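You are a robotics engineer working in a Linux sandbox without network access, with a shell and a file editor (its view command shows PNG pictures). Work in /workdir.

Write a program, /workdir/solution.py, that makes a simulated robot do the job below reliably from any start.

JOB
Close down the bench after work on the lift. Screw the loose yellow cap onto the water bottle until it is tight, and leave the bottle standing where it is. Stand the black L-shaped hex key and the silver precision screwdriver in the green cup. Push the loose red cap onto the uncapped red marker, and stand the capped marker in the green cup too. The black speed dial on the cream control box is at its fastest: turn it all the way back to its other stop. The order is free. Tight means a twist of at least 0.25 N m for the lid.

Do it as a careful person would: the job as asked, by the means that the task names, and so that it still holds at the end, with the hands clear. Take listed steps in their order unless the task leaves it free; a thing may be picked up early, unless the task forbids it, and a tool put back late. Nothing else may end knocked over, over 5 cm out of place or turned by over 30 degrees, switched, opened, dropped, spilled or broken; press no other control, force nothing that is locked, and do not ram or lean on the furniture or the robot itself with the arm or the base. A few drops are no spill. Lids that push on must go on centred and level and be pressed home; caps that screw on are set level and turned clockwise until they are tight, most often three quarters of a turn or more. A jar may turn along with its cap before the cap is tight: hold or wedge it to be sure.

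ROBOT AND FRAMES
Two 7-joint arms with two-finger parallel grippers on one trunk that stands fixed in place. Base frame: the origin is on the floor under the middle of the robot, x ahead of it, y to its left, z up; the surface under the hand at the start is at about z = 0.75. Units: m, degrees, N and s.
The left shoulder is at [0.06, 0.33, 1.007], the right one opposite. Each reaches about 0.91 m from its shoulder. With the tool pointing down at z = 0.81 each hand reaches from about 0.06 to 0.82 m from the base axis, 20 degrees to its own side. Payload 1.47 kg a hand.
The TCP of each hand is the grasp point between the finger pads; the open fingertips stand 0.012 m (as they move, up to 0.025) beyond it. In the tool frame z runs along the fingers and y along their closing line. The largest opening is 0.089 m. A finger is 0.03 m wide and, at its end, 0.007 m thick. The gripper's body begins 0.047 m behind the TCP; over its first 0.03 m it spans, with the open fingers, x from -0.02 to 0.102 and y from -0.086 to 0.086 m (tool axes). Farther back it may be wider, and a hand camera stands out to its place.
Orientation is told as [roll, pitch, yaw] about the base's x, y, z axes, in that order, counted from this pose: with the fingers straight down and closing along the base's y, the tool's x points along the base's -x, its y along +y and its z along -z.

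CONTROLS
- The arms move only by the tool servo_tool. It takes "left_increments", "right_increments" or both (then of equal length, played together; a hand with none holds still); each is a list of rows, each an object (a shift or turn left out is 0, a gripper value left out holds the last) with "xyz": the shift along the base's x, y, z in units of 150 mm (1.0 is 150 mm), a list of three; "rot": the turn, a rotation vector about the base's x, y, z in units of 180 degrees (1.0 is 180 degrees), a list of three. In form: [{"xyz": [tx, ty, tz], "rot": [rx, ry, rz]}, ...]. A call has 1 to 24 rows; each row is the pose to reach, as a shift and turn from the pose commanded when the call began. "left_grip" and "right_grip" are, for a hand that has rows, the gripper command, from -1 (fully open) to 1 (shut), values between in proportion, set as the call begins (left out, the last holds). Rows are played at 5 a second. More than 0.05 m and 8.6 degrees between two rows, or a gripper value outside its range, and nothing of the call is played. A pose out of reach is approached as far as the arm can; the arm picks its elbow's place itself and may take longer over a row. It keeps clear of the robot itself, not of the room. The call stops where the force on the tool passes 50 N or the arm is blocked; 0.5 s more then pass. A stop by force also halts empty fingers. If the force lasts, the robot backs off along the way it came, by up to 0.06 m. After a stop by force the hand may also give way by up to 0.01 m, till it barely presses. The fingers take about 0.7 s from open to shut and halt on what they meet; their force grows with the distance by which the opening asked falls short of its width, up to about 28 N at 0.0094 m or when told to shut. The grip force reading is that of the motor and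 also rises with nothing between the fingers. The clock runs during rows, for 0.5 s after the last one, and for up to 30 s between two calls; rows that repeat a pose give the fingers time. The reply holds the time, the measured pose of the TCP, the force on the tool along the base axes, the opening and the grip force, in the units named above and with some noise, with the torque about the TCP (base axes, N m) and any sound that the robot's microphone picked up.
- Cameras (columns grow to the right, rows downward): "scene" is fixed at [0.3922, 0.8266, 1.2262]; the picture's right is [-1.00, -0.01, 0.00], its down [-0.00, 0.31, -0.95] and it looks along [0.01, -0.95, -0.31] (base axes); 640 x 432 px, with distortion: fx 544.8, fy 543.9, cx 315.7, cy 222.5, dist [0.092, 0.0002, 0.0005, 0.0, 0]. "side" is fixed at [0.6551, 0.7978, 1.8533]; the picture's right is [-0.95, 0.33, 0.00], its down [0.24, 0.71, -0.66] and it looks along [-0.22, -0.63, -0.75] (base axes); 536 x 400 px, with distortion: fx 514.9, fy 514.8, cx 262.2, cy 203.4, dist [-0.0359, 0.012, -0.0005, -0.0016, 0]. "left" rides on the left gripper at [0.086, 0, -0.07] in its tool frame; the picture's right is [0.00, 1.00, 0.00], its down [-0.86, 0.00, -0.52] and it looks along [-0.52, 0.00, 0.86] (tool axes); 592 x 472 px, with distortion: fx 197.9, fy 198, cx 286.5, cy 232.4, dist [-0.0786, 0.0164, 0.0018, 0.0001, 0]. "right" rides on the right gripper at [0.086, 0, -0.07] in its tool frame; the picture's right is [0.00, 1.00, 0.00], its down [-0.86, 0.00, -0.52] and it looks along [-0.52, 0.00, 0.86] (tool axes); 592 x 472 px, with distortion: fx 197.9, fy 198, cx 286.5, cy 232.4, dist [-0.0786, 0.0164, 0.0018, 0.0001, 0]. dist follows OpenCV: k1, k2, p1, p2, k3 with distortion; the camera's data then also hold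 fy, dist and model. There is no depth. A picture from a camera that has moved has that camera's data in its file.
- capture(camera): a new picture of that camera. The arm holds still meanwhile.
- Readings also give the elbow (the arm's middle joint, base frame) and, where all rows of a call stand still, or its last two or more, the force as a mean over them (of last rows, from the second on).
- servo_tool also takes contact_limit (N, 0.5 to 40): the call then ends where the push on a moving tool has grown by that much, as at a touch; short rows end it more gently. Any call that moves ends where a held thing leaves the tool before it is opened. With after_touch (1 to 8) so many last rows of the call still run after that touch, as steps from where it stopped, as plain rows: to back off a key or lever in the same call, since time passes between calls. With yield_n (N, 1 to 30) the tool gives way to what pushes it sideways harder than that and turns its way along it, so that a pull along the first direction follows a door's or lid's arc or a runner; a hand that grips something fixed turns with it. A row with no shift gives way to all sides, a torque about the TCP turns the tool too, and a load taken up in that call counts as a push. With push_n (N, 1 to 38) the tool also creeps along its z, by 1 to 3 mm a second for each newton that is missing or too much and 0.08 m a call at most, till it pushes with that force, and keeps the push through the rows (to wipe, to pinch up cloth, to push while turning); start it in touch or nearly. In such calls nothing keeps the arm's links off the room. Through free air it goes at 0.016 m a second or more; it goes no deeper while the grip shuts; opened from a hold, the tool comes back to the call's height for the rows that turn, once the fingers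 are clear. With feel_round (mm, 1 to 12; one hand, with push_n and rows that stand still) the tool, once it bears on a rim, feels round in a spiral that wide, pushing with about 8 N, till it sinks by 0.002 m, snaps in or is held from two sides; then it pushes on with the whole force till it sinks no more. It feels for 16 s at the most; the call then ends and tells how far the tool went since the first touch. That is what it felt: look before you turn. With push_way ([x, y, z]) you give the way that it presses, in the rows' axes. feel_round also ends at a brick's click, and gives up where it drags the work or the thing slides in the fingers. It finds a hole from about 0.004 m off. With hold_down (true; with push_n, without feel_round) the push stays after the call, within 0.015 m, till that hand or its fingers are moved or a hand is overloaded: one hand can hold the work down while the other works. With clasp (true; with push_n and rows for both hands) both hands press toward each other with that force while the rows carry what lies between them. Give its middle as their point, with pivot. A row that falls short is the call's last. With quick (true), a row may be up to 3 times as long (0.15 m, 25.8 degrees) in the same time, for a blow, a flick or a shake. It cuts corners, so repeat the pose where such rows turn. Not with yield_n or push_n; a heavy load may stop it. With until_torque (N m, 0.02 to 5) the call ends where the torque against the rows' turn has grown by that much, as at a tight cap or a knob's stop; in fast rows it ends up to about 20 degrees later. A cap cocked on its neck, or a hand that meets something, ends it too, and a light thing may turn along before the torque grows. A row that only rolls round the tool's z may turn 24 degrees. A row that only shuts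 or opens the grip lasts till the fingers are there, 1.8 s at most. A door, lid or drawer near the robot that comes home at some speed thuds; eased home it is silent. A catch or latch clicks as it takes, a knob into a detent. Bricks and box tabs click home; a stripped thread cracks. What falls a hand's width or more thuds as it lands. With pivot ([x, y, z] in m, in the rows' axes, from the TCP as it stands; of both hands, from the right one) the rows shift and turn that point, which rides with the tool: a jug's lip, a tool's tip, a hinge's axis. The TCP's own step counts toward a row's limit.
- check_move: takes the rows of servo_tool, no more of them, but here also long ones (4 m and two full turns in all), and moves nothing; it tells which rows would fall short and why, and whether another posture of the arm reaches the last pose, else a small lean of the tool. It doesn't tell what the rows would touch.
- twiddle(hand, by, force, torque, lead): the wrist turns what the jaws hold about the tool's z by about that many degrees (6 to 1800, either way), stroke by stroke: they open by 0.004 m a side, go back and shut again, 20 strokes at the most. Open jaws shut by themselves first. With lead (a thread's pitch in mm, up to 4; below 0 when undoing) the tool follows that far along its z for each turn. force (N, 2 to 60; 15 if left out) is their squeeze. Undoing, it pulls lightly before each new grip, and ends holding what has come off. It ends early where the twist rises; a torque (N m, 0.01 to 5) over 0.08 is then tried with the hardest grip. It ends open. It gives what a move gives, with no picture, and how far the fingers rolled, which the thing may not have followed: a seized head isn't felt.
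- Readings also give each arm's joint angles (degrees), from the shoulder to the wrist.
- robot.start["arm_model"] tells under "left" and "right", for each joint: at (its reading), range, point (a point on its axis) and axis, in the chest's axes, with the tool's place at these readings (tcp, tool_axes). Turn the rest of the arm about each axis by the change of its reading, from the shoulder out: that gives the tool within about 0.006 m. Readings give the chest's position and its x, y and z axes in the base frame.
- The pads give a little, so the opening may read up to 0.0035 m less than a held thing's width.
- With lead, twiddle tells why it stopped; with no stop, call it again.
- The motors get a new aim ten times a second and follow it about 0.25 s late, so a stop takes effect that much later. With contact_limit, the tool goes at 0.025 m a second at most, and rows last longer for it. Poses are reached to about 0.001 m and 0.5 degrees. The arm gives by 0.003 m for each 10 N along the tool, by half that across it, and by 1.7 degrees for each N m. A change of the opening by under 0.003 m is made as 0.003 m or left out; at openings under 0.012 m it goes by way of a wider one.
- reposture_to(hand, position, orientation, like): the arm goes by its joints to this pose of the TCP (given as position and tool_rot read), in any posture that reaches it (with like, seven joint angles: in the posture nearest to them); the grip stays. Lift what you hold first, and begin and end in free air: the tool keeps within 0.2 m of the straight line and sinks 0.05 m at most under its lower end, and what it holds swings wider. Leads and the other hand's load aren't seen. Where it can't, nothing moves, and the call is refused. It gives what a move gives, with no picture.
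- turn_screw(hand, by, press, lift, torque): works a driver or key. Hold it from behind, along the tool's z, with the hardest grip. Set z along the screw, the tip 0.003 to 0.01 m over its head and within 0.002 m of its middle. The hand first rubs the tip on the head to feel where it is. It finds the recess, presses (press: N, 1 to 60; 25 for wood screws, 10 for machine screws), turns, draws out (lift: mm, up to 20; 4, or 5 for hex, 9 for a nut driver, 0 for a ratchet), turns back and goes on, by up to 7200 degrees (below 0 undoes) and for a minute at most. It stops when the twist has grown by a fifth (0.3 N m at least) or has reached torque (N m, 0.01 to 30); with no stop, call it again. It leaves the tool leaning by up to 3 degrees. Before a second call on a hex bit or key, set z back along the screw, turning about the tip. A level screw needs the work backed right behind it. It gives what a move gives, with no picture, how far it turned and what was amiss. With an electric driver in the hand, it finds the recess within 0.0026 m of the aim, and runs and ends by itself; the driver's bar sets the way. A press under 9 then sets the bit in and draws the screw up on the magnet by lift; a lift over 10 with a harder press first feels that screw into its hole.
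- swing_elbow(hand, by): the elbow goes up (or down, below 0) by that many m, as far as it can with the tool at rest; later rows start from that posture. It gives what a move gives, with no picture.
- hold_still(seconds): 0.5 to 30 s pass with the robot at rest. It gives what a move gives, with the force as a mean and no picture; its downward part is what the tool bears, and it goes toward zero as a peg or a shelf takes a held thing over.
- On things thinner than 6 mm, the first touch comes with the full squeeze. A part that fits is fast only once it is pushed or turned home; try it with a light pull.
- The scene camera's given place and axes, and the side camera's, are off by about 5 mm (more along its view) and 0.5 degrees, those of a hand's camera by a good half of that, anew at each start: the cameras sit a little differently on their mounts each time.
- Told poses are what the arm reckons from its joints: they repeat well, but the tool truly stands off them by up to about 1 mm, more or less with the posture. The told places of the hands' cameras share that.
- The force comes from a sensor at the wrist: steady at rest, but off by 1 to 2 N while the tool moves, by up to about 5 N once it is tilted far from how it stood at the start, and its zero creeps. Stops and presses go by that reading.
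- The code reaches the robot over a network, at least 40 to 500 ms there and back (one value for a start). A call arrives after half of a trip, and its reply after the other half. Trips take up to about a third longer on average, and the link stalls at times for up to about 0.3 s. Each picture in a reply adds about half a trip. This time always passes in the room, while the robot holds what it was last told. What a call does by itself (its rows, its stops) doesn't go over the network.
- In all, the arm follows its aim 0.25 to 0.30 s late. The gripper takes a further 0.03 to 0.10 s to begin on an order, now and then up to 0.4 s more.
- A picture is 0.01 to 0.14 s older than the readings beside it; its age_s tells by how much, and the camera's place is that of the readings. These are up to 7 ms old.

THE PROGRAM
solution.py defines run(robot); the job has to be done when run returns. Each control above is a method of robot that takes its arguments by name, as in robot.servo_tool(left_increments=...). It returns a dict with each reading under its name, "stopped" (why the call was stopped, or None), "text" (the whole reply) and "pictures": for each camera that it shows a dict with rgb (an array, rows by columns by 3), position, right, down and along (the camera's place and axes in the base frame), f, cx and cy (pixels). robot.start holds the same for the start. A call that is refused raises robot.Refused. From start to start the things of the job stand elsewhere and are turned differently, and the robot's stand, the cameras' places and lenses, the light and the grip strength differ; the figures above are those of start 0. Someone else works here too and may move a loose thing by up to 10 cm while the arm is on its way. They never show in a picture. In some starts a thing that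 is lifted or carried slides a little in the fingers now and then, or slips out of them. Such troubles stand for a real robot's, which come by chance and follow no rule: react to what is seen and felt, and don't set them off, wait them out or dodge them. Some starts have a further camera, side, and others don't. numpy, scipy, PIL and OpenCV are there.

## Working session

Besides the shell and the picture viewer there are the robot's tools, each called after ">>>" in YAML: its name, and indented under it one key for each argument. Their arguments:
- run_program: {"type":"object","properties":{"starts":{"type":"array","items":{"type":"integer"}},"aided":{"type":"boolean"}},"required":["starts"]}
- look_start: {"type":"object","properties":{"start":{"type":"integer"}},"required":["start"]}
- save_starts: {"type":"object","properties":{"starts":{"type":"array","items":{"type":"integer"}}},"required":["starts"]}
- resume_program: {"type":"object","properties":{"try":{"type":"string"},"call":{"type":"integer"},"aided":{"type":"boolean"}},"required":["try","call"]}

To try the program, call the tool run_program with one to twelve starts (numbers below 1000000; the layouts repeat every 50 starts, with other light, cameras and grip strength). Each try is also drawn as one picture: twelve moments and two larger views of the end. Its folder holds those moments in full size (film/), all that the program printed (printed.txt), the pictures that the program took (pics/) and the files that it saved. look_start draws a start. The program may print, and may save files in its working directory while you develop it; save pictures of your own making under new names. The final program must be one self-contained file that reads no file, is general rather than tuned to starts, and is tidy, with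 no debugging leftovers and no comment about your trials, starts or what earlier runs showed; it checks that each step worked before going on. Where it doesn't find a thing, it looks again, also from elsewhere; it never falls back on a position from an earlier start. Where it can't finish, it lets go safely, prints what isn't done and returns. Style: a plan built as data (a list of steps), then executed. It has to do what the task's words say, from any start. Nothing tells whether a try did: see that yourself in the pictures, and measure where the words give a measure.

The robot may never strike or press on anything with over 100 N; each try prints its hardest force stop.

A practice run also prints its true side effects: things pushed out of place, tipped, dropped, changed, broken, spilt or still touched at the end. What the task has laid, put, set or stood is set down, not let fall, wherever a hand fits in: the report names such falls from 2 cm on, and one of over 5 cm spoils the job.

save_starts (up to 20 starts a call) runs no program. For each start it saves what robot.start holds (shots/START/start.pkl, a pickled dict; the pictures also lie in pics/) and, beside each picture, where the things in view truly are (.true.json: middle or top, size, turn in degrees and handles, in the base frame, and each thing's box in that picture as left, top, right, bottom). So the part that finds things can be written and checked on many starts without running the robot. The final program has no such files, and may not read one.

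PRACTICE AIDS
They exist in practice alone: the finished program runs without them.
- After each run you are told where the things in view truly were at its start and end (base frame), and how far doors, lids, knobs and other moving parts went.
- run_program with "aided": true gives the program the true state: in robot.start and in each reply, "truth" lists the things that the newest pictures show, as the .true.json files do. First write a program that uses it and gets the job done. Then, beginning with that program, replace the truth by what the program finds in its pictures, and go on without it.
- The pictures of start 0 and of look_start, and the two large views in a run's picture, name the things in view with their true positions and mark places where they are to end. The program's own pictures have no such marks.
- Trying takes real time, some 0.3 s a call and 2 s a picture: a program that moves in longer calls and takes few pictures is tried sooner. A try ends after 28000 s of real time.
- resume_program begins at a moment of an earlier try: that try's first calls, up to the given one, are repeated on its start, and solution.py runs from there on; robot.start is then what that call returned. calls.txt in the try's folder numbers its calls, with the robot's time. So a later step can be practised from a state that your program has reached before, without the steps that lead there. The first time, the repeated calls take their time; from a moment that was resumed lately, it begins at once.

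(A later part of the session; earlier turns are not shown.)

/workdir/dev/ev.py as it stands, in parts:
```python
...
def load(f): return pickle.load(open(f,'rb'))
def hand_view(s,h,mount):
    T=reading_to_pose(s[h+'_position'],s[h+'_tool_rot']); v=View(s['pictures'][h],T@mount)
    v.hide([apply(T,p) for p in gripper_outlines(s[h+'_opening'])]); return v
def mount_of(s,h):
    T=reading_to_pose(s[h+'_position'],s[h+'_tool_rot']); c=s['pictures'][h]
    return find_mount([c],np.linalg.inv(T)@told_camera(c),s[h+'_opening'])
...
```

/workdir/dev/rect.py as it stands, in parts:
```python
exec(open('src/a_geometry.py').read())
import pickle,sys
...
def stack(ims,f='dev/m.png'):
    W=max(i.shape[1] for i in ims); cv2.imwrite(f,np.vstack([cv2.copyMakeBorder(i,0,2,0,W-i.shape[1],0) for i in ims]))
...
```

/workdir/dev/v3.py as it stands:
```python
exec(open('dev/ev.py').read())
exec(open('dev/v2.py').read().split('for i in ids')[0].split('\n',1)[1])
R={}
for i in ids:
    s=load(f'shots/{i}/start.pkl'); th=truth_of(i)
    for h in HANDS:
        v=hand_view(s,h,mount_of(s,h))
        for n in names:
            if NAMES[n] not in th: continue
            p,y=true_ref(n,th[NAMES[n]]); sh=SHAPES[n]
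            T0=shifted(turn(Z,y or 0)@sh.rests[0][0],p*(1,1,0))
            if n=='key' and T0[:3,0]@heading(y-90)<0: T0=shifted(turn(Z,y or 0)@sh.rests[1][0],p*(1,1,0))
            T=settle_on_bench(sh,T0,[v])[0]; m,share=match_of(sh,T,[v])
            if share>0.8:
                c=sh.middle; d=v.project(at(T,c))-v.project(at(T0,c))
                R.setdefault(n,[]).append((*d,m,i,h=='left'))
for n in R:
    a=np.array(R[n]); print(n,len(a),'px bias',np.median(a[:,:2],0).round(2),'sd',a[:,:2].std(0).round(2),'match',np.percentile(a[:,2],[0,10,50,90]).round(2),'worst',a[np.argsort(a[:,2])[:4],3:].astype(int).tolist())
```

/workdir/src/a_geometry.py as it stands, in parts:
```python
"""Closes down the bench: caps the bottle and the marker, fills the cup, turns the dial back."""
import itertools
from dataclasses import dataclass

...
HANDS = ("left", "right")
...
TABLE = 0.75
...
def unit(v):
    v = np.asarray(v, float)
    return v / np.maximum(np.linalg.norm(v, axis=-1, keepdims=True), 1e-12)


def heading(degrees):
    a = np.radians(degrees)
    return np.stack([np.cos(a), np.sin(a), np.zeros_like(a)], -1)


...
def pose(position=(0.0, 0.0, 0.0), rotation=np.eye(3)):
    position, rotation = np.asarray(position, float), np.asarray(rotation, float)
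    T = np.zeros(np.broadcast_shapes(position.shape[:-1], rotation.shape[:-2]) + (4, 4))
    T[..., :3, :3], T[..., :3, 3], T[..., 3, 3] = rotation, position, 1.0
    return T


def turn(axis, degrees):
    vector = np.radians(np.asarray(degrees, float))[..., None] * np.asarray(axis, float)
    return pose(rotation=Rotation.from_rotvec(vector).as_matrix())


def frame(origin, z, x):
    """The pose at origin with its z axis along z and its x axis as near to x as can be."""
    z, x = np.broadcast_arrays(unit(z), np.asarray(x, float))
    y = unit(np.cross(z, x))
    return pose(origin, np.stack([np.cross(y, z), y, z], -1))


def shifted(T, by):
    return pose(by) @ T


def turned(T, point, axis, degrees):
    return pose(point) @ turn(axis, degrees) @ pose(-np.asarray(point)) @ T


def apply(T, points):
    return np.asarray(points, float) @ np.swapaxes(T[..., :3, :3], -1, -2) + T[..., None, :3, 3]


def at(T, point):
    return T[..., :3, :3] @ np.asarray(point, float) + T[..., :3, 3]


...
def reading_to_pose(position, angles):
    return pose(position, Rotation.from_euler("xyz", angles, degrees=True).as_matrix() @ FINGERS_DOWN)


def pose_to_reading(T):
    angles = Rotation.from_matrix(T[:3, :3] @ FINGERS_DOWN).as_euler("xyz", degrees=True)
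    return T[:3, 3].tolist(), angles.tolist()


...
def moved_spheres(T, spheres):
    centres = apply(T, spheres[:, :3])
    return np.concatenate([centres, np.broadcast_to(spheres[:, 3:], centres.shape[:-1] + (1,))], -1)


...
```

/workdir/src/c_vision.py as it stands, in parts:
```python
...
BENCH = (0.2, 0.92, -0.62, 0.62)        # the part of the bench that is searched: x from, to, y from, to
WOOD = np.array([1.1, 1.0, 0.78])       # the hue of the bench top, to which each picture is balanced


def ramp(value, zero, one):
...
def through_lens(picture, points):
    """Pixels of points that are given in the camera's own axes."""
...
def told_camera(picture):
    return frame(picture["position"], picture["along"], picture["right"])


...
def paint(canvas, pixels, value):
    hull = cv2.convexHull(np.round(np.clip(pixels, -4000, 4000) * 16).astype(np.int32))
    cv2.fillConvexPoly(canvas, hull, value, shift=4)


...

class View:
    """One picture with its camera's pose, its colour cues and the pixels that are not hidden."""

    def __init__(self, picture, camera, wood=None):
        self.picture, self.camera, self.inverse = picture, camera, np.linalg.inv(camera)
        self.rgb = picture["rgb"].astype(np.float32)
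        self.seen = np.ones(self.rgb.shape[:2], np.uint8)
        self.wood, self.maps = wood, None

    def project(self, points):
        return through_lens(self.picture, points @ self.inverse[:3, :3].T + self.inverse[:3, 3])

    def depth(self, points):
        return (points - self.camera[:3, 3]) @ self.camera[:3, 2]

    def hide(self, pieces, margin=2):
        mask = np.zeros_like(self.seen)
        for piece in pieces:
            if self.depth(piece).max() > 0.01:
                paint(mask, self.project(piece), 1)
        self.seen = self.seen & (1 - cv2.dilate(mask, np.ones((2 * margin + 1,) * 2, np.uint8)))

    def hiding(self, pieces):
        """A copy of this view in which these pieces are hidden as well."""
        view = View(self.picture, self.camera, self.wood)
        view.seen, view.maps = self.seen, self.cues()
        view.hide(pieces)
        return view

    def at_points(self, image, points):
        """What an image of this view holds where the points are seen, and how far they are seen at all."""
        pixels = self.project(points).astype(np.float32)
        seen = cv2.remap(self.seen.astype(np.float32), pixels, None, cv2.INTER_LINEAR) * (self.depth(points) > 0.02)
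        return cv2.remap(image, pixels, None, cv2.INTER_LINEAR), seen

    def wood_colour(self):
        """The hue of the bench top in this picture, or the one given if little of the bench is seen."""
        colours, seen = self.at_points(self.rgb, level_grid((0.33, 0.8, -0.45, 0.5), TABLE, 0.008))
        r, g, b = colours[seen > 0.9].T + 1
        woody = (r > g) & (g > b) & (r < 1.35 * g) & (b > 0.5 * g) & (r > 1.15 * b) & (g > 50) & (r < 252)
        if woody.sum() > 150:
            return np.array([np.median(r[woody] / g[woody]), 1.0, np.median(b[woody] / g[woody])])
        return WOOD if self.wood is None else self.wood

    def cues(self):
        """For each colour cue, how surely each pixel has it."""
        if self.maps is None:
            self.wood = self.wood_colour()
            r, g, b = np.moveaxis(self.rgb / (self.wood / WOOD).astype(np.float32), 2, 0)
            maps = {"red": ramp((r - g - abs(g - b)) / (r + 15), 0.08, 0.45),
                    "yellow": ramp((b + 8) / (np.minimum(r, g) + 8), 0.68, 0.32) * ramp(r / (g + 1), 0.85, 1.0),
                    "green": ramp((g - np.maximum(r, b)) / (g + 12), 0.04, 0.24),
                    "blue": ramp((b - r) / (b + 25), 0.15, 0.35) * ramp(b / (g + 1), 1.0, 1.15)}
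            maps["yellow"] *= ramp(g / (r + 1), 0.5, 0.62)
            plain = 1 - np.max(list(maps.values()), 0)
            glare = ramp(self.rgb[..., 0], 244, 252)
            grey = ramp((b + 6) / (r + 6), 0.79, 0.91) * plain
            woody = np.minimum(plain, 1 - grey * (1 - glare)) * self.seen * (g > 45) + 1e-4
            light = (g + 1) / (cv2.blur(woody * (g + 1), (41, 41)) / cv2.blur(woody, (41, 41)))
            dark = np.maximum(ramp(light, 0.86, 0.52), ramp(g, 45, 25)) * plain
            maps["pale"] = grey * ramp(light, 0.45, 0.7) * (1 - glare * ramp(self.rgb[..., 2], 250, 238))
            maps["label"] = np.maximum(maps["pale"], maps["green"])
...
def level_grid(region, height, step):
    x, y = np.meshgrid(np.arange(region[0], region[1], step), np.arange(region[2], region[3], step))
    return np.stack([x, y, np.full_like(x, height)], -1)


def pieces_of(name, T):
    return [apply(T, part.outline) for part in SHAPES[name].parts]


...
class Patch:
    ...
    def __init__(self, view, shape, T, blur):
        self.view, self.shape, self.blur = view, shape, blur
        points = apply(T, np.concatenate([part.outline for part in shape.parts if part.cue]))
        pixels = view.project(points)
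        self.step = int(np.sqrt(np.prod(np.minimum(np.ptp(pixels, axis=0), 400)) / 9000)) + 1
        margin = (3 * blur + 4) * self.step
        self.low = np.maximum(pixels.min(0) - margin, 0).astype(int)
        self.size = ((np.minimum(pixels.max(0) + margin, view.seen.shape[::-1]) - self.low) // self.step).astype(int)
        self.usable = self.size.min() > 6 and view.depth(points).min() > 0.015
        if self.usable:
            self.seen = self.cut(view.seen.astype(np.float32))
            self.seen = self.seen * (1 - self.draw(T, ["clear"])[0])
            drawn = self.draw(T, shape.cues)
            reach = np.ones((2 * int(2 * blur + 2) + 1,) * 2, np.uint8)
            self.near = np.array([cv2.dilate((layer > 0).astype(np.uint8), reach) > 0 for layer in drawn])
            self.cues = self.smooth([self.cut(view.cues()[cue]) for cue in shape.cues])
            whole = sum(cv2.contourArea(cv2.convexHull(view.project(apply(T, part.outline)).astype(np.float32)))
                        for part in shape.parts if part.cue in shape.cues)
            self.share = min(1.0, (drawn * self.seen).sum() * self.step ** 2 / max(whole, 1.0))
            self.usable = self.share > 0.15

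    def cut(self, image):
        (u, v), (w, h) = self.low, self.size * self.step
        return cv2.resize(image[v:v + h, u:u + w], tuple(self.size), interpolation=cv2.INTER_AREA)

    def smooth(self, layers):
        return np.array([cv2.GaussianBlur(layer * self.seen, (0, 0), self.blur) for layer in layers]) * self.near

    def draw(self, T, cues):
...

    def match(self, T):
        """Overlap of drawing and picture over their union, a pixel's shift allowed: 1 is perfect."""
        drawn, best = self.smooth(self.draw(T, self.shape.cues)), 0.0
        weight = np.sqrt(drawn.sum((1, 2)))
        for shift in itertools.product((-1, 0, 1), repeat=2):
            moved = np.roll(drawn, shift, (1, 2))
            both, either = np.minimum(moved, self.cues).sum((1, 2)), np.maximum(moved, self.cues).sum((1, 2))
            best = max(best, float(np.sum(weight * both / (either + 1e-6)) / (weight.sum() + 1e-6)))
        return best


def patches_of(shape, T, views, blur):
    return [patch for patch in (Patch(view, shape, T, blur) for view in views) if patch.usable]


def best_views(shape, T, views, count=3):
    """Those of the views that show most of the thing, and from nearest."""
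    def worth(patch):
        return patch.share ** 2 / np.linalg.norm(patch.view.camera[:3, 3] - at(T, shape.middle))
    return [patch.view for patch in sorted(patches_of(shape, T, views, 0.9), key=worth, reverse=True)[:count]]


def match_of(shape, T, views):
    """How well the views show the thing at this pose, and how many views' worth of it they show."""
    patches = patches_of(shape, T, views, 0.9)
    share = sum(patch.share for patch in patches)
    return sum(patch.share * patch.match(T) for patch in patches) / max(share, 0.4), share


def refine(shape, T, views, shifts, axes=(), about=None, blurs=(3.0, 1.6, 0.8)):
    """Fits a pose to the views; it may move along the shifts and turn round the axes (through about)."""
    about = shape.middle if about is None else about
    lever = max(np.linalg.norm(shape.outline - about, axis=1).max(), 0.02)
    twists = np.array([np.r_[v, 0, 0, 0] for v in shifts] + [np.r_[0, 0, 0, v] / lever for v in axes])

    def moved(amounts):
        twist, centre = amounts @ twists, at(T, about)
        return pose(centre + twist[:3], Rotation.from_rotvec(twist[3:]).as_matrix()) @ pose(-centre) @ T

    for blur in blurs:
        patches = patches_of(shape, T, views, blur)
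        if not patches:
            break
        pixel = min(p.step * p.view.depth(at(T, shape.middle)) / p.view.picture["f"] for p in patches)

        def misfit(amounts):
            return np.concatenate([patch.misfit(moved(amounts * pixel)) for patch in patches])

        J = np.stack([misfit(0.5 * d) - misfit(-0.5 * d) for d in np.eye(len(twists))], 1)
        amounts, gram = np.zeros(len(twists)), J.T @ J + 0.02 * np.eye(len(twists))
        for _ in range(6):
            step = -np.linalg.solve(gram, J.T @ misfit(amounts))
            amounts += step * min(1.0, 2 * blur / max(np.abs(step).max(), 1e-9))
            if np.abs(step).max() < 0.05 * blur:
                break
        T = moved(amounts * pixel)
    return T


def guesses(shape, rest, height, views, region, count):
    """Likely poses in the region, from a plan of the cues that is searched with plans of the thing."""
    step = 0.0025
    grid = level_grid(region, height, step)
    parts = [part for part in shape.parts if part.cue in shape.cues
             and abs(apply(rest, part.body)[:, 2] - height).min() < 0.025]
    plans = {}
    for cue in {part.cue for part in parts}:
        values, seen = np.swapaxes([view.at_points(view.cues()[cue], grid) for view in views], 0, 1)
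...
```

```bash
cd /workdir; cat > src/b_shapes.py <<'EOF'


# ---------------------------------------------------------------- what the things look like

@dataclass
class Part:
    """A convex piece of a thing: its colour cue, the points of its outline and spheres that fill it."""
    cue: str
    outline: np.ndarray
    spheres: np.ndarray


def drum(cue, low, high, radius, top_radius=None, place=np.eye(4), hollow=False):
    top_radius = radius if top_radius is None else top_radius
    circle = heading(np.arange(0.0, 360.0, 15.0 if radius < 0.02 else 7.5))
    rings = np.linspace((low, radius), (high, top_radius), 2 + int((high - low) / 0.005))
    wall = circle * rings[:, None, 1:] + Z * rings[:, None, :1]
    if hollow:
        spheres = np.pad(wall.reshape(-1, 3), ((0, 0), (0, 1)))
    elif radius < 0.01:
        inset = np.minimum(rings[:, 1] * 0.8, (high - low) / 2)
        spheres = np.pad(np.stack([np.clip(rings[:, 0], low + inset, high - inset), rings[:, 1]], 1), ((0, 0), (2, 0)))
    else:
        spheres = np.pad(np.concatenate([wall[:, ::2] * (k, k, 1) for k in (0.3, 0.65, 1.0)], 1).reshape(-1, 3),
                         ((0, 0), (0, 1)))
    return Part(cue, apply(place, wall[[0, -1]].reshape(-1, 3)), moved_spheres(place, spheres))


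def block(cue, xs, ys, zs):
    lattice = [np.linspace(a, b, 2 + int((b - a) / 0.007)) for a, b in (xs, ys, zs)]
    return Part(cue, np.array(list(itertools.product(xs, ys, zs))), np.array(list(itertools.product(*lattice, [0.0]))))


@dataclass
class Shape:
    """A thing in its own frame, z along its axis. Parts without a cue are solid but are not compared."""
    parts: list
    rests: list             # the poses in which it can rest on the bench at the origin
    least_match: float = 0.5
    round: bool = True

    def __post_init__(self):
        self.outline = np.concatenate([part.outline for part in self.parts])
        self.spheres = np.concatenate([part.spheres for part in self.parts])
        self.middle = (self.outline.min(0) + self.outline.max(0)) / 2
        self.cues = sorted({part.cue for part in self.parts} - {"", "clear"})

    def has_heading(self, T):
        return not self.round or abs(T[2, 2]) < 0.9


def lying(radius, side=Y):
    return frame((0, 0, TABLE + radius), X, side)


UPRIGHT = pose((0, 0, TABLE))
CUP_HEIGHT, CUP_FLOOR, CUP_FOOT, CUP_RIM = 0.1, 0.003, 0.027, 0.0365
BOTTLE_RADIUS, BOTTLE_HEIGHT = 0.032, 0.213
LID_RADIUS, LID_HEIGHT = 0.016, 0.013
PEN_RADIUS, BARREL_END, NECK_END, MARKER_LENGTH, CAP_LENGTH = 0.009, 0.089, 0.108, 0.118, 0.046
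KEY_LENGTH, KEY_ARM, KEY_RADIUS = 0.0925, 0.0335, 0.0028
DRIVER_LENGTH, DRIVER_RADIUS = 0.166, 0.0085
PANEL, DIAL_TOP, DIAL_SWING = 0.046, 0.0645, 35.0

BARREL = [drum("red", 0.0, 0.009, PEN_RADIUS), drum("pale", 0.009, 0.059, PEN_RADIUS),
          drum("red", 0.059, 0.064, PEN_RADIUS), drum("pale", 0.064, BARREL_END, PEN_RADIUS)]
NIB = [drum("red", BARREL_END, NECK_END, 0.006), drum("red", NECK_END, MARKER_LENGTH, 0.0018)]
NECK = [drum("yellow", 0.1965, 0.2015, 0.016), drum("clear", 0.2015, BOTTLE_HEIGHT, 0.0135)]
STOP_BUTTON = pose((0.0595, 0, 0))

SHAPES = {
    "cup": Shape([drum("green", 0.0, CUP_HEIGHT, CUP_FOOT, CUP_RIM, hollow=True)], [UPRIGHT], 0.6),
    "bottle": Shape([drum("", 0.0, 0.135, BOTTLE_RADIUS), drum("", 0.135, 0.196, BOTTLE_RADIUS, 0.013),
                     drum("label", 0.02, 0.145, BOTTLE_RADIUS - 0.002)] + NECK, [UPRIGHT], 0.22),
    "box": Shape([block("", (-0.018, 0.103), (-0.028, 0.148), (0.0, PANEL)),
                  block("", (-0.001, 0.027), (0.113, 0.128), (PANEL, 0.056)),
                  block("", (0.0215, 0.043), (0.032, 0.0535), (PANEL, 0.0515)),
                  block("yellow", (-0.007, 0.0145), (0.032, 0.0535), (PANEL, 0.0515)),
                  block("blue", (-0.007, 0.0145), (0.0653, 0.0868), (PANEL, 0.0515)),
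                  block("green", (0.0215, 0.043), (0.0653, 0.0868), (PANEL, 0.0515)),
                  drum("yellow", PANEL, PANEL + 0.001, 0.023, place=STOP_BUTTON),
                  drum("red", 0.069, 0.079, 0.0185, 0.017, place=STOP_BUTTON)], [UPRIGHT], 0.35, round=False),
    "lid": Shape([drum("yellow", 0.0, LID_HEIGHT, LID_RADIUS)], [UPRIGHT]),
    "cap": Shape([drum("red", 0.0, CAP_LENGTH, PEN_RADIUS)], [UPRIGHT, lying(PEN_RADIUS)]),
    "marker": Shape(BARREL + NIB, [lying(PEN_RADIUS)], 0.42),
    "capped marker": Shape(BARREL + [drum("red", BARREL_END, BARREL_END + CAP_LENGTH, PEN_RADIUS)],
                           [lying(PEN_RADIUS)], 0.42),
    "key": Shape([drum("steel", 0.003, KEY_LENGTH, KEY_RADIUS),
                  drum("steel", 0.003, KEY_ARM, KEY_RADIUS, place=turn(Y, 90.0))],
                 [lying(KEY_RADIUS), lying(KEY_RADIUS, -Y)], 0.55, round=False),
    "screwdriver": Shape([drum("steel", 0.0, 0.107, DRIVER_RADIUS), drum("steel", 0.107, 0.138, DRIVER_RADIUS, 0.003),
                          drum("steel", 0.138, DRIVER_LENGTH, 0.0012)], [lying(0.0088)], 0.58),
}
EOF
python - <<'EOF'
s=open('src/c_vision.py').read()
a=s.index('class View:'); b=s.index('    def wood_colour')
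s=s[:a]+'''class View:
    """One picture with its camera's pose, its colour cues and the pixels in which they can be trusted."""

    def __init__(self, picture, camera, wood=WOOD):
        self.picture, self.camera, self.inverse = picture, camera, np.linalg.inv(camera)
        self.rgb = picture["rgb"].astype(np.float32)
        self.seen = np.ones(self.rgb.shape[:2], np.uint8)
        self.backed = self.seen.copy()
        self.wood, self.maps = wood, None

    def project(self, points):
        return through_lens(self.picture, points @ self.inverse[:3, :3].T + self.inverse[:3, 3])

    def depth(self, points):
        return (points - self.camera[:3, 3]) @ self.camera[:3, 2]

    def cover(self, pieces):
        mask = np.zeros_like(self.seen)
        for piece in pieces:
            if self.depth(piece).max() > 0.01:
                paint(mask, self.project(piece), 1)
        return mask

    def hide(self, pieces, margin=2):
        self.seen = self.seen & (1 - cv2.dilate(self.cover(pieces), np.ones((2 * margin + 1,) * 2, np.uint8)))

    def hiding(self, pieces):
        """A copy of this view in which these pieces are hidden as well."""
        self.cues()
        view = copy.copy(self)
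        view.hide(pieces)
        return view

    def back_with(self, top):
        """Notes where the bench top, a convex outline, is the background: grey things stand out only there."""
        picture, (rows, columns) = self.picture, self.seen.shape
        pixels = np.stack(np.meshgrid(np.arange(2.0, columns, 4), np.arange(2.0, rows, 4)), -1)
        lens = np.array([[picture["f"], 0, picture["cx"]], [0, picture.get("fy", picture["f"]), picture["cy"]], Z])
        rays = cv2.undistortPoints(pixels.reshape(-1, 1, 2), lens, np.array(picture.get("dist", np.zeros(5)), float))
        rays = np.pad(rays[:, 0], ((0, 0), (0, 1)), constant_values=1.0) @ self.camera[:3, :3].T
        spots = self.camera[:3, 3] + rays * ((TABLE - self.camera[2, 3]) / np.minimum(rays[:, 2:], -1e-6))
        backed = lies_within(top, spots, 0.006).reshape(pixels.shape[:2]).astype(np.uint8)
        self.backed = cv2.resize(backed, (columns, rows), interpolation=cv2.INTER_NEAREST)

    def trusted(self, cue):
        return (self.seen & self.backed if cue in GREY_CUES else self.seen).astype(np.float32)

    def at_points(self, cue, points):
        """The cue, or with None the colour, where a grid of points is seen, and how far it is trusted there."""
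        pixels = self.project(points).astype(np.float32)
        trusted = cv2.remap(self.trusted(cue), pixels, None, cv2.INTER_LINEAR) * (self.depth(points) > 0.02)
        return cv2.remap(self.cues()[cue] if cue else self.rgb, pixels, None, cv2.INTER_LINEAR), trusted

'''+s[b:]
s=s.replace("colours, seen = self.at_points(self.rgb, level_grid","colours, seen = self.at_points(None, level_grid")
s=s.replace("return WOOD if self.wood is None else self.wood","return self.wood")
s=s.replace("to which each picture is balanced\n","to which each picture is balanced\nGREY_CUES = (\"pale\", \"label\", \"steel\", \"clutter\")\n")
s=s.replace('''def pieces_of(name, T):''','''def lies_within(outline, points, margin):
    """Which points lie, seen from above, inside a convex counterclockwise outline by that margin."""
    inward = unit(np.roll(outline, -1, 0) - outline)[:, ::-1] * (-1, 1)
    return (points[..., :2] @ inward.T - np.sum(outline * inward, 1)).min(-1) > margin


def pieces_of(name, T):''')
a=s.index('        if self.usable:\n            self.seen'); b=s.index('    def cut(')
s=s[:a]+'''        if self.usable:
            self.seen = np.array([self.cut(view.trusted(cue)) for cue in shape.cues]) * (1 - self.draw(T, ["clear"]))
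            drawn = self.draw(T, shape.cues)
            reach = np.ones((2 * int(2 * blur + 2) + 1,) * 2, np.uint8)
            self.near = np.array([cv2.dilate((layer > 0).astype(np.uint8), reach) > 0 for layer in drawn])
            self.cues = self.smooth([self.cut(view.cues()[cue]) for cue in shape.cues])
            whole = [sum(cv2.contourArea(cv2.convexHull(view.project(apply(T, part.outline)).astype(np.float32)))
                         for part in shape.parts if part.cue == cue) for cue in shape.cues]
            self.shares = np.minimum((drawn * self.seen).sum((1, 2)) * self.step ** 2 / np.maximum(whole, 1.0), 1.0)
            self.share = self.shares.mean()
            self.usable = self.share > 0.12

'''+s[b:]
s=s.replace("return np.array([cv2.GaussianBlur(layer * self.seen, (0, 0), self.blur) for layer in layers]) * self.near","return np.array([cv2.GaussianBlur(layer, (0, 0), self.blur) for layer in layers * self.seen]) * self.near")
a=s.index('    def match(self, T):'); b=s.index('def patches_of')
s=s[:a]+'''    def overlaps(self, T):
        """For each cue, what drawing and picture have in common over their union, a pixel's shift allowed."""
        drawn = self.smooth(self.draw(T, self.shape.cues))
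        tried = np.array([np.roll(drawn, shift, (1, 2)) for shift in itertools.product((-1, 0, 1), repeat=2)])
        return (np.minimum(tried, self.cues).sum((2, 3)) / (np.maximum(tried, self.cues).sum((2, 3)) + 1e-6)).max(0)


'''+s[b:]
a=s.index('def match_of'); b=s.index('def refine(')
s=s[:a]+'''def match_of(shape, T, views, blur=0.9):
    """How well the views show every cue of the thing at this pose: 1 is perfect."""
    patches = patches_of(shape, T, views, blur)
    shares = sum((patch.shares for patch in patches), np.zeros(len(shape.cues)))
    overlaps = sum(patch.shares * patch.overlaps(T) for patch in patches) / np.maximum(shares, 0.15)
    return float(np.exp(np.log(overlaps + 1e-3).mean()))


'''+s[b:]
a=s.index('def guesses(')
s=s[:a]+'''def guesses(shape, rest, views, region, count):
    """Likely poses in the region, from plans of the cues that are searched with plans of the thing."""
    step = 0.0025
    centred = shifted(rest, -at(rest, shape.middle) * (1, 1, 0))
    half = int(np.linalg.norm(apply(centred, shape.outline)[:, :2], axis=1).max() / step) + 5
    poses = turn(Z, np.arange(0, 360, 7.5 if shape.has_heading(rest) else 360)) @ centred
    scores = 1.0
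    for cue in shape.cues:
        outlines = [part.outline for part in shape.parts if part.cue == cue]
        grid = level_grid(region, apply(rest, np.concatenate(outlines))[:, 2].mean(), step)
        values, trusted = np.swapaxes([view.at_points(cue, grid) for view in views], 0, 1)
        plan = cv2.GaussianBlur((values * trusted).sum(0) / np.maximum(trusted.sum(0), 0.7), (0, 0), 0.8)
        layers = []
        for T in poses:
            inside = np.zeros((2 * half + 1,) * 2, np.uint8)
            for outline in outlines:
                paint(inside, apply(T, outline)[:, :2] / step + half, 1)
            around = cv2.dilate(inside, np.ones((9, 9), np.uint8)) - cv2.dilate(inside, np.ones((3, 3), np.uint8))
            kernel = (inside / inside.sum() - around / around.sum()).astype(np.float32)
            layers.append(cv2.filter2D(plan, -1, kernel, borderType=cv2.BORDER_CONSTANT))
        scores = scores * np.maximum(layers, 0.0)
    best, found = scores.max(0), []
    while len(found) < count and best.max() > 0.03 ** len(shape.cues):
        row, column = np.unravel_index(best.argmax(), best.shape)
        found.append(shifted(poses[scores[:, row, column].argmax()], grid[row, column] * (1, 1, 0)))
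        cv2.circle(best, (int(column), int(row)), 12, 0.0, -1)
    return found


def settle_on_bench(shape, T, views):
    """The resting pose near T that fits the views best, and its match."""
    views = best_views(shape, T, views)
    T = refine(shape, T, views, (X, Y), (Z,) if shape.has_heading(T) else ())
    return T, match_of(shape, T, views)


def search(name, views, region=BENCH, hints=()):
    """The pose at which the thing rests in the region and how well it matches; None if it is not there."""
    shape = SHAPES[name]
    starts = [T for rest in shape.rests for T in guesses(shape, rest, views, region, 8)]
    starts.sort(key=lambda T: -match_of(shape, T, best_views(shape, T, views), 1.5))
    fits = [settle_on_bench(shape, T, views) for T in list(hints) + starts[:3]]
    T, match = max(fits, key=lambda fit: fit[1], default=(None, 0.0))
    if match > 0.3 and shape.round and shape.has_heading(T):
        reverse = settle_on_bench(shape, turned(T, at(T, shape.spheres[:, :3].mean(0) * 0.85), Z, 180.0), views)
        T, match = max((T, match), reverse, key=lambda fit: fit[1])
    return (T if match >= shape.least_match else None), match


def find_bench_top(views):
    """The convex outline of the bare wood that the views show."""
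    grid = level_grid((0.1, 1.2, -1.0, 1.0), TABLE, 0.005)
    clutter, trusted = np.swapaxes([view.at_points("clutter", grid) for view in views], 0, 1)
    wood = ((clutter < 0.3) & (trusted > 0.9)).any(0).astype(np.uint8)
    labels, count = ndimage.label(cv2.morphologyEx(wood, cv2.MORPH_OPEN, np.ones((7, 7), np.uint8)))
    largest = labels == 1 + np.bincount(labels.ravel(), minlength=2)[1:].argmax()
    hull = cv2.convexHull(grid[largest][:, :2].astype(np.float32))
    return cv2.approxPolyDP(hull, 0.004, True)[:, 0].astype(float)
'''
open('src/c_vision.py','w').write(s)
s=open('src/a_geometry.py').read().replace("import itertools\n","import copy\nimport itertools\n"); open('src/a_geometry.py','w').write(s)
s=open('dev/v2.py').read().replace("    out=[]\n","    top=find_bench_top(views); [v.back_with(top) for v in views]; out=['edge %.3f n%d'%(top[:,0].min(),len(top))]\n"); open('dev/v2.py','w').write(s)
EOF
sed -i 's/rests\[0\]\[0\]/rests[0]/g; s/rests\[1\]\[0\]/rests[1]/g' dev/v3.py dev/v4.py; python dev/v2.py all
```

```text
0 7.3s edge 0.300 n9 | cup 4.4,0.1,0 0.91 | bott 2.1,1.1,0 0.41 | box 0.6,6.7,-5 0.65 | lid 2.6,-2.9,0 0.78 | cap 3.9,-0.5,0 0.62 | mark 3.8,-0.2,-0 0.57 | scre 3.2,-0.0,0 0.78 | key 2.5,-1.5,-0 0.81
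1 7.4s edge 0.350 n9 | cup 1.6,-0.3,0 0.92 | bott -0.9,1.3,0 0.38 | box -0.3,-0.2,-3 0.64 | lid 1.3,-0.1,0 0.75 | cap 1.4,-1.6,0 0.67 | mark 1.4,-0.7,-0 0.54 | scre -0.9,0.9,0 0.81 | key 1.3,-2.0,0 0.76
2 5.8s edge 0.300 n11 | cup 0.1,1.5,0 0.91 | bott 515.1,558.7,0 0.36 | box -5.6,6.6,-4 0.67 | lid 0.4,2.4,0 0.76 | cap -0.5,0.0,0 0.62 | mark -0.3,0.4,0 0.57 | scre -3.9,-5.8,-1 0.65 | key -2.3,0.1,0 0.76
3 6.6s edge 0.300 n8 | cup 6.5,-2.2,0 0.89 | bott 3.2,-2.3,0 0.31 | box 1.1,-0.1,-2 0.61 | lid 1.2,-2.0,0 0.75 | cap 4.6,0.0,0 0.70 | mark 2.8,0.8,-1 0.57 | scre -1.3,-1.0,0 0.70 | key 3.9,-2.3,-2 0.73
4 6.7s edge 0.345 n9 | cup 4.8,-0.0,0 0.92 | bott 2.7,0.6,0 0.30 | box -3.7,5.1,-6 0.60 | lid 3.5,-2.6,0 0.78 | cap 3.1,-1.5,0 0.69 | mark 2.0,-1.4,-0 0.60 | scre -1.4,-1.9,1 0.76 | key 1.7,-1.8,-0 0.78
5 9.3s edge 0.300 n8 | cup -2.9,0.1,0 0.92 | bott -5.0,4.5,0 0.32 | box -9.4,4.1,-6 0.59 | lid -6.5,0.6,0 0.71 | cap -3.1,-1.7,0 0.70 | mark -1.9,0.6,-1 0.51 | scre -0.2,-4.8,2 0.67 | key -2.4,-1.7,-0 0.77
6 9.1s edge 0.300 n10 | cup 1.3,-0.0,0 0.90 | bott -1.6,2.9,0 0.36 | box -2.4,1.7,-3 0.65 | lid 0.5,-0.7,0 0.73 | cap 1.8,-0.8,0 0.63 | mark 1.5,0.4,-0 0.48 | scre 0.9,-1.4,-1 0.69 | key 1.8,-1.9,-0 0.75
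7 8.5s edge 0.245 n8 | cup 0.4,-1.1,0 0.82 | bott 3.1,1.0,0 0.31 | box -4.9,1.4,-3 0.66 | lid -3.9,-0.1,0 0.63 | cap -1.4,-0.5,0 0.65 | mark -1.0,-0.1,-0 0.59 | scre -1.9,-0.2,0 0.76 | key -2.2,-1.4,0 0.69
8 9.8s edge 0.250 n8 | cup -0.5,-0.9,0 0.90 | bott -1.6,1.7,0 0.36 | box -2.0,-0.1,-2 0.65 | lid -2.1,-1.3,0 0.66 | cap -0.3,-1.8,0 0.65 | mark -0.1,-0.9,-0 0.55 | scre -2.5,-0.9,1 0.72 | key 0.7,-3.1,0 0.67
9 10.0s edge 0.255 n10 | cup 1.0,-0.8,0 0.88 | bott -1.3,3.5,0 0.45 | box -2.5,1.8,-3 0.70 | lid 0.3,-0.8,0 0.77 | cap 0.6,-1.4,0 0.75 | mark 0.8,0.3,-0 0.66 | scre 0.4,-1.1,-0 0.76 | key -0.5,-1.6,-0 0.86
10 8.1s edge 0.250 n9 | cup 1.3,0.6,0 0.87 | bott -2.1,2.3,0 0.31 | box -7.0,5.0,-4 0.63 | lid -2.3,1.0,0 0.71 | cap -0.4,0.7,0 0.65 | mark -0.5,0.5,0 0.58 | scre -1.7,1.1,-1 0.76 | key -1.0,0.4,0 0.75
11 9.5s edge 0.295 n10 | cup 0.9,-0.6,0 0.92 | bott -0.1,-0.2,0 0.33 | box -5.6,2.3,-4 0.63 | lid -2.8,0.1,0 0.74 | cap 0.5,-0.5,0 0.74 | mark -0.6,0.2,-0 0.62 | scre -2.2,0.7,-0 0.74 | key -0.6,-0.9,0 0.77
12 7.4s edge 0.295 n9 | cup 0.8,-1.1,0 0.88 | bott -2.2,2.1,0 0.34 | box -5.2,2.5,-4 0.65 | lid -1.4,-0.4,0 0.72 | cap 0.7,-1.1,0 0.65 | mark -0.0,-0.2,-0 0.57 | scre 0.5,-0.9,-0 0.75 | key -1.6,-0.9,-1 0.76
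13 9.4s edge 0.300 n8 | cup 3.9,-1.3,0 0.89 | bott 3.6,0.8,0 0.33 | box 2.6,1.4,-4 0.65 | lid 4.9,-3.0,0 0.77 | cap 3.8,-2.1,0 0.65 | mark 4.2,-0.4,-1 0.56 | scre -0.1,-2.9,0 0.63 | key 2.9,-4.7,0 0.77
14 8.9s edge 0.250 n9 | cup 0.4,-2.9,0 0.91 | bott 0.7,-0.7,0 0.27 | box 0.3,-3.2,-1 0.66 | lid -0.7,-4.0,0 0.68 | cap 1.3,-4.5,0 0.55 | mark 2.8,-5.0,1 0.49 | scre -2.9,-6.8,-2 0.75 | key -0.1,-4.1,-1 0.78
15 9.0s edge 0.245 n10 | cup -0.3,0.4,0 0.89 | bott 1.0,0.9,0 0.31 | box -3.8,4.3,-4 0.69 | lid -0.3,0.8,0 0.78 | cap -1.1,-0.6,0 0.73 | mark -0.0,0.2,-0 0.66 | scre 0.2,1.1,0 0.84 | key -1.9,1.4,1 0.73
16 9.0s edge 0.345 n10 | cup 0.4,0.4,0 0.88 | bott -3.6,3.3,0 0.27 | box -5.8,2.9,-3 0.62 | lid -3.8,0.9,0 0.54 | cap 0.3,0.4,0 0.69 | mark -0.6,0.0,0 0.55 | scre -1.2,0.4,-1 0.76 | key -0.8,-0.7,1 0.74
17 8.9s edge 0.345 n9 | cup 0.0,-0.3,0 0.91 | bott 0.6,2.4,0 0.32 | box -4.4,2.7,-4 0.63 | lid -0.4,-0.6,0 0.67 | cap -0.4,-1.6,0 0.70 | mark 0.1,-1.9,0 0.50 | scre -1.1,-3.7,-0 0.75 | key -1.1,-2.6,0 0.85
18 9.1s edge 0.300 n7 | cup -2.6,0.9,0 0.88 | bott -5.2,3.6,0 0.47 | box -5.5,2.4,-2 0.63 | lid -4.5,0.5,0 0.77 | cap -3.4,-1.9,0 0.65 | mark -2.6,0.3,-0 0.57 | scre -2.8,-0.9,-0 0.72 | key -4.8,-2.7,1 0.68
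19 9.1s edge 0.350 n8 | cup -0.1,-0.6,0 0.92 | bott -1.1,1.4,0 0.31 | box -4.9,2.0,-3 0.62 | lid -0.8,1.0,0 0.73 | cap -0.6,-1.8,0 0.71 | mark -0.1,-0.2,-0 0.54 | scre -90.5,88.6,179 0.73 | key -2.1,-1.6,1 0.79
20 9.8s edge 0.300 n10 | cup 0.9,1.9,0 0.91 | bott -1.0,3.0,0 0.27 | box -3.2,2.0,-3 0.65 | lid -1.2,1.2,0 0.74 | cap 0.2,0.9,0 0.74 | mark 0.5,1.2,-0 0.62 | scre -9.8,3.0,-1 0.78 | key 0.9,2.3,-1 0.84
21 9.6s edge 0.295 n8 | cup 2.5,-0.3,0 0.88 | bott 0.0,1.3,0 0.34 | box -5.3,3.1,-3 0.65 | lid -1.0,-0.8,0 0.73 | cap 1.7,0.1,0 0.66 | mark 1.1,0.9,-0 0.47 | scre -95.2,80.5,179 0.64 | key -1.0,-2.7,1 0.75
22 8.2s edge 0.295 n8 | cup -1.1,-1.5,0 0.93 | bott -2.7,-2.0,0 0.29 | box -5.1,-0.3,-3 0.63 | lid -1.1,-0.6,0 0.78 | cap -1.1,-2.5,0 0.69 | mark -1.0,-0.9,-1 0.59 | scre -1.9,-1.0,1 0.75 | key -0.7,-4.7,-0 0.71
23 8.0s edge 0.350 n8 | cup 2.0,0.0,0 0.90 | bott -2.0,2.3,0 0.34 | box -4.2,4.0,-5 0.62 | lid -1.2,-0.3,0 0.65 | cap 1.2,0.0,0 0.72 | mark 1.3,1.3,-0 0.50 | scre 0.1,1.5,-1 0.61 | key 1.5,-1.0,-1 0.79
24 6.5s edge 0.285 n9 | cup -0.2,-1.9,0 0.91 | bott NONE 0.00 | box -6.2,0.8,-5 0.66 | lid -1.4,-2.2,0 0.75 | cap -0.3,-2.4,0 0.76 | mark -0.4,-2.1,-0 0.64 | scre -3.1,-3.7,-0 0.73 | key -1.6,-3.6,0 0.81
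25 6.9s edge 0.350 n8 | cup 3.2,1.7,0 0.93 | bott -0.7,3.4,0 0.36 | box -4.7,5.0,-3 0.63 | lid -1.6,2.6,0 0.74 | cap -0.0,1.4,0 0.71 | mark 0.7,2.4,-1 0.63 | scre -1.0,1.1,-2 0.66 | key -0.1,0.9,-0 0.81
26 9.1s edge 0.300 n8 | cup 1.4,0.4,0 0.90 | bott -1.0,3.5,0 0.37 | box -4.5,4.5,-4 0.63 | lid -1.4,1.7,0 0.74 | cap 115.6,-163.7,0 0.79 | mark 1.6,1.2,-0 0.57 | scre -0.1,3.7,1 0.76 | key 0.3,-0.3,0 0.86
27 9.6s edge 0.250 n10 | cup 4.9,1.4,0 0.87 | bott -0.9,3.2,0 0.34 | box -0.8,2.1,-5 0.63 | lid 0.2,-0.3,0 0.76 | cap 4.6,-0.1,0 0.62 | mark 2.7,1.7,-0 0.66 | scre 0.3,-0.0,-1 0.76 | key 0.4,1.8,-0 0.72
28 8.0s edge 0.325 n9 | cup 1.9,-0.3,0 0.91 | bott -3.3,1.9,0 0.43 | box -3.6,1.3,-4 0.62 | lid -0.2,0.5,0 0.73 | cap 1.3,-1.0,0 0.69 | mark 0.6,-1.1,-0 0.51 | scre 0.8,-1.3,1 0.71 | key -0.9,-1.8,-1 0.69
29 6.5s edge 0.300 n9 | cup 2.5,0.4,0 0.93 | bott 0.9,3.1,0 0.37 | box -2.0,4.9,-4 0.65 | lid 0.5,-0.7,0 0.70 | cap 2.8,0.1,0 0.67 | mark 2.4,0.5,0 0.57 | scre -126.7,-0.9,177 0.67 | key 0.8,-0.6,0 0.78
```

```bash
cd /workdir; cat > dev/cal3.py <<'EOF'
exec(open('dev/ev.py').read())
s0=load('shots/0/start.pkl'); M={h:mount_of(s0,h) for h in HANDS}
fs=['runs/003_start0/dial.pkl','runs/004_start0/dial20.pkl','runs/004_start0/dial40.pkl','runs/004_start0/dial70.pkl','runs/009_start0/d0.pkl','runs/009_start0/d1.pkl']
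V=[]
for f in fs:
    s=load(f); h=list(s['pictures'])[0]; v=hand_view(s,h,M[h]); V.append(v); print(f,h,v.camera[:3,3].round(3))
B=pose((0.742,0.097,TABLE))@turn(Z,6.0)
for p in SHAPES['box'].parts:
    if p.cue:
        sh=Shape([p],[]); vs=V
        if p.cue=='yellow' and len(p.outline)>8: vs=[v.hiding([apply(B,SHAPES['box'].parts[-1].outline)]) for v in V]
        T=refine(sh,B,vs,(X,Y,Z)); print(p.cue,'middle',sh.middle.round(4),'->',at(np.linalg.inv(B)@T,sh.middle).round(4),[round(match_of(sh,T,[v]),2) for v in vs])
import sys; sys.path.insert(0,'dev')
ims=[]
for v in V:
    x,y=np.meshgrid(np.arange(0.09,-0.03,-0.0003),np.arange(0.1,-0.035,-0.0003),indexing='ij')
    g=apply(B,np.stack([x,y,x*0+0.0515],-1)); im=v.at_points(None,g)[0][...,::-1].clip(0,255).astype(np.uint8).copy()
    for a in np.arange(-0.03,0.1,0.01):
        for b in np.arange(-0.03,0.1,0.01): cv2.circle(im,(int((0.1-b)/0.0003),int((0.09-a)/0.0003)),2 if abs(a)+abs(b)<1e-6 else 1,(255,200,0),-1)
    ims.append(im)
cv2.imwrite('dev/m.png',np.vstack([np.hstack(ims[:3]),np.hstack(ims[3:])]))
EOF
python dev/cal3.py
```

```text
Traceback (most recent call last):
  File "/workdir/dev/cal3.py", line 6, in <module>
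    s=load(f); h=list(s['pictures'])[0]; v=hand_view(s,h,M[h]); V.append(v); print(f,h,v.camera[:3,3].round(3))
                                           ~~~~~~~~~^^^^^^^^^^
  File "<string>", line 5, in hand_view
KeyError: 'left_position'
```

View /workdir/dev/m.png

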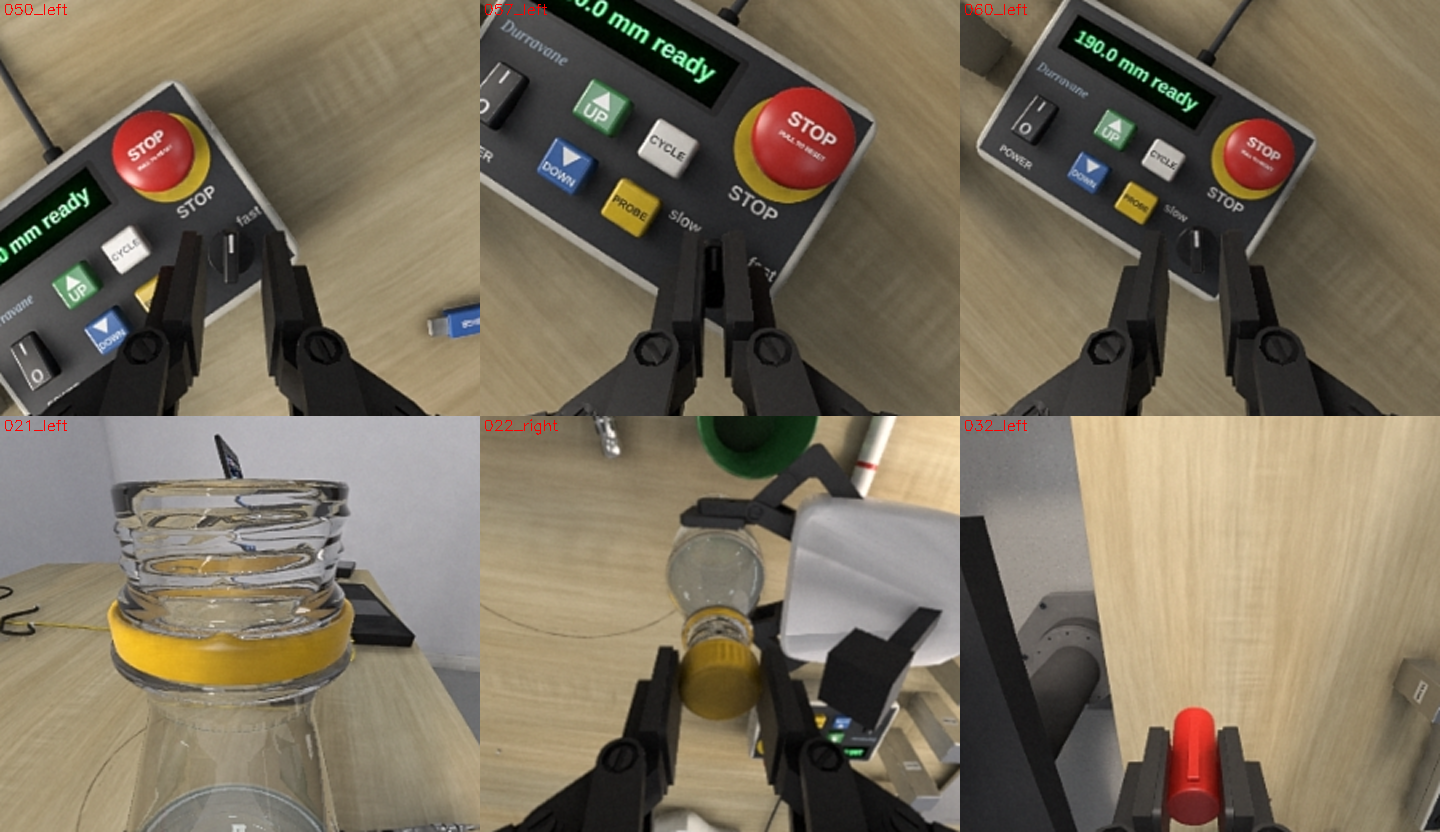

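```bash
cd /workdir; python - <<'EOF'
s=open('dev/cal3.py').read()
s=s.replace("s=load(f); h=list(s['pictures'])[0]; v=hand_view(s,h,M[h]); V.append(v);","""s=load(f); s=s if 'pictures' in s else {'pictures':{'left':s}}; h=list(s['pictures'])[0]
    if h+'_position' not in s:
        c=s['pictures'][h]; M0=np.linalg.inv(reading_to_pose(s0[h+'_position'],s0[h+'_tool_rot']))@told_camera(s0['pictures'][h])
        s[h+'_position'],s[h+'_tool_rot']=pose_to_reading(told_camera(c)@np.linalg.inv(M0)); s[h+'_opening']=0.089
    v=hand_view(s,h,M[h]); V.append(v);""")
open('dev/cal3.py','w').write(s)
EOF
python dev/cal3.py
```

```text
runs/003_start0/dial.pkl left [0.595 0.111 0.925]
runs/004_start0/dial20.pkl left [0.704 0.099 0.962]
runs/004_start0/dial40.pkl left [0.7   0.123 0.958]
runs/004_start0/dial70.pkl left [0.638 0.099 0.935]
runs/009_start0/d0.pkl left [0.77  0.082 0.958]
runs/009_start0/d1.pkl left [0.77 0.08 0.93]
yellow middle [0.0038 0.0427 0.0488] -> [0.0022 0.0444 0.0501] [0.77, 0.6, 0.7, 0.7, 0.25, 0.0]
blue middle [0.0038 0.0761 0.0488] -> [0.0028 0.0788 0.0483] [0.73, 0.54, 0.64, 0.69, 0.51, 0.0]
green middle [0.0322 0.0761 0.0488] -> [0.0329 0.0789 0.0465] [0.71, 0.76, 0.79, 0.83, 0.67, 0.69]
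yellow middle [0.0595 0.     0.0465] -> [0.0599 0.0026 0.0452] [0.7, 0.9, 0.89, 0.78, 0.0, 0.75]
red middle [0.0595 0.     0.074 ] -> [0.0616 0.0029 0.0661] [0.79, 0.86, 0.87, 0.86, 0.9, 0.88]
```

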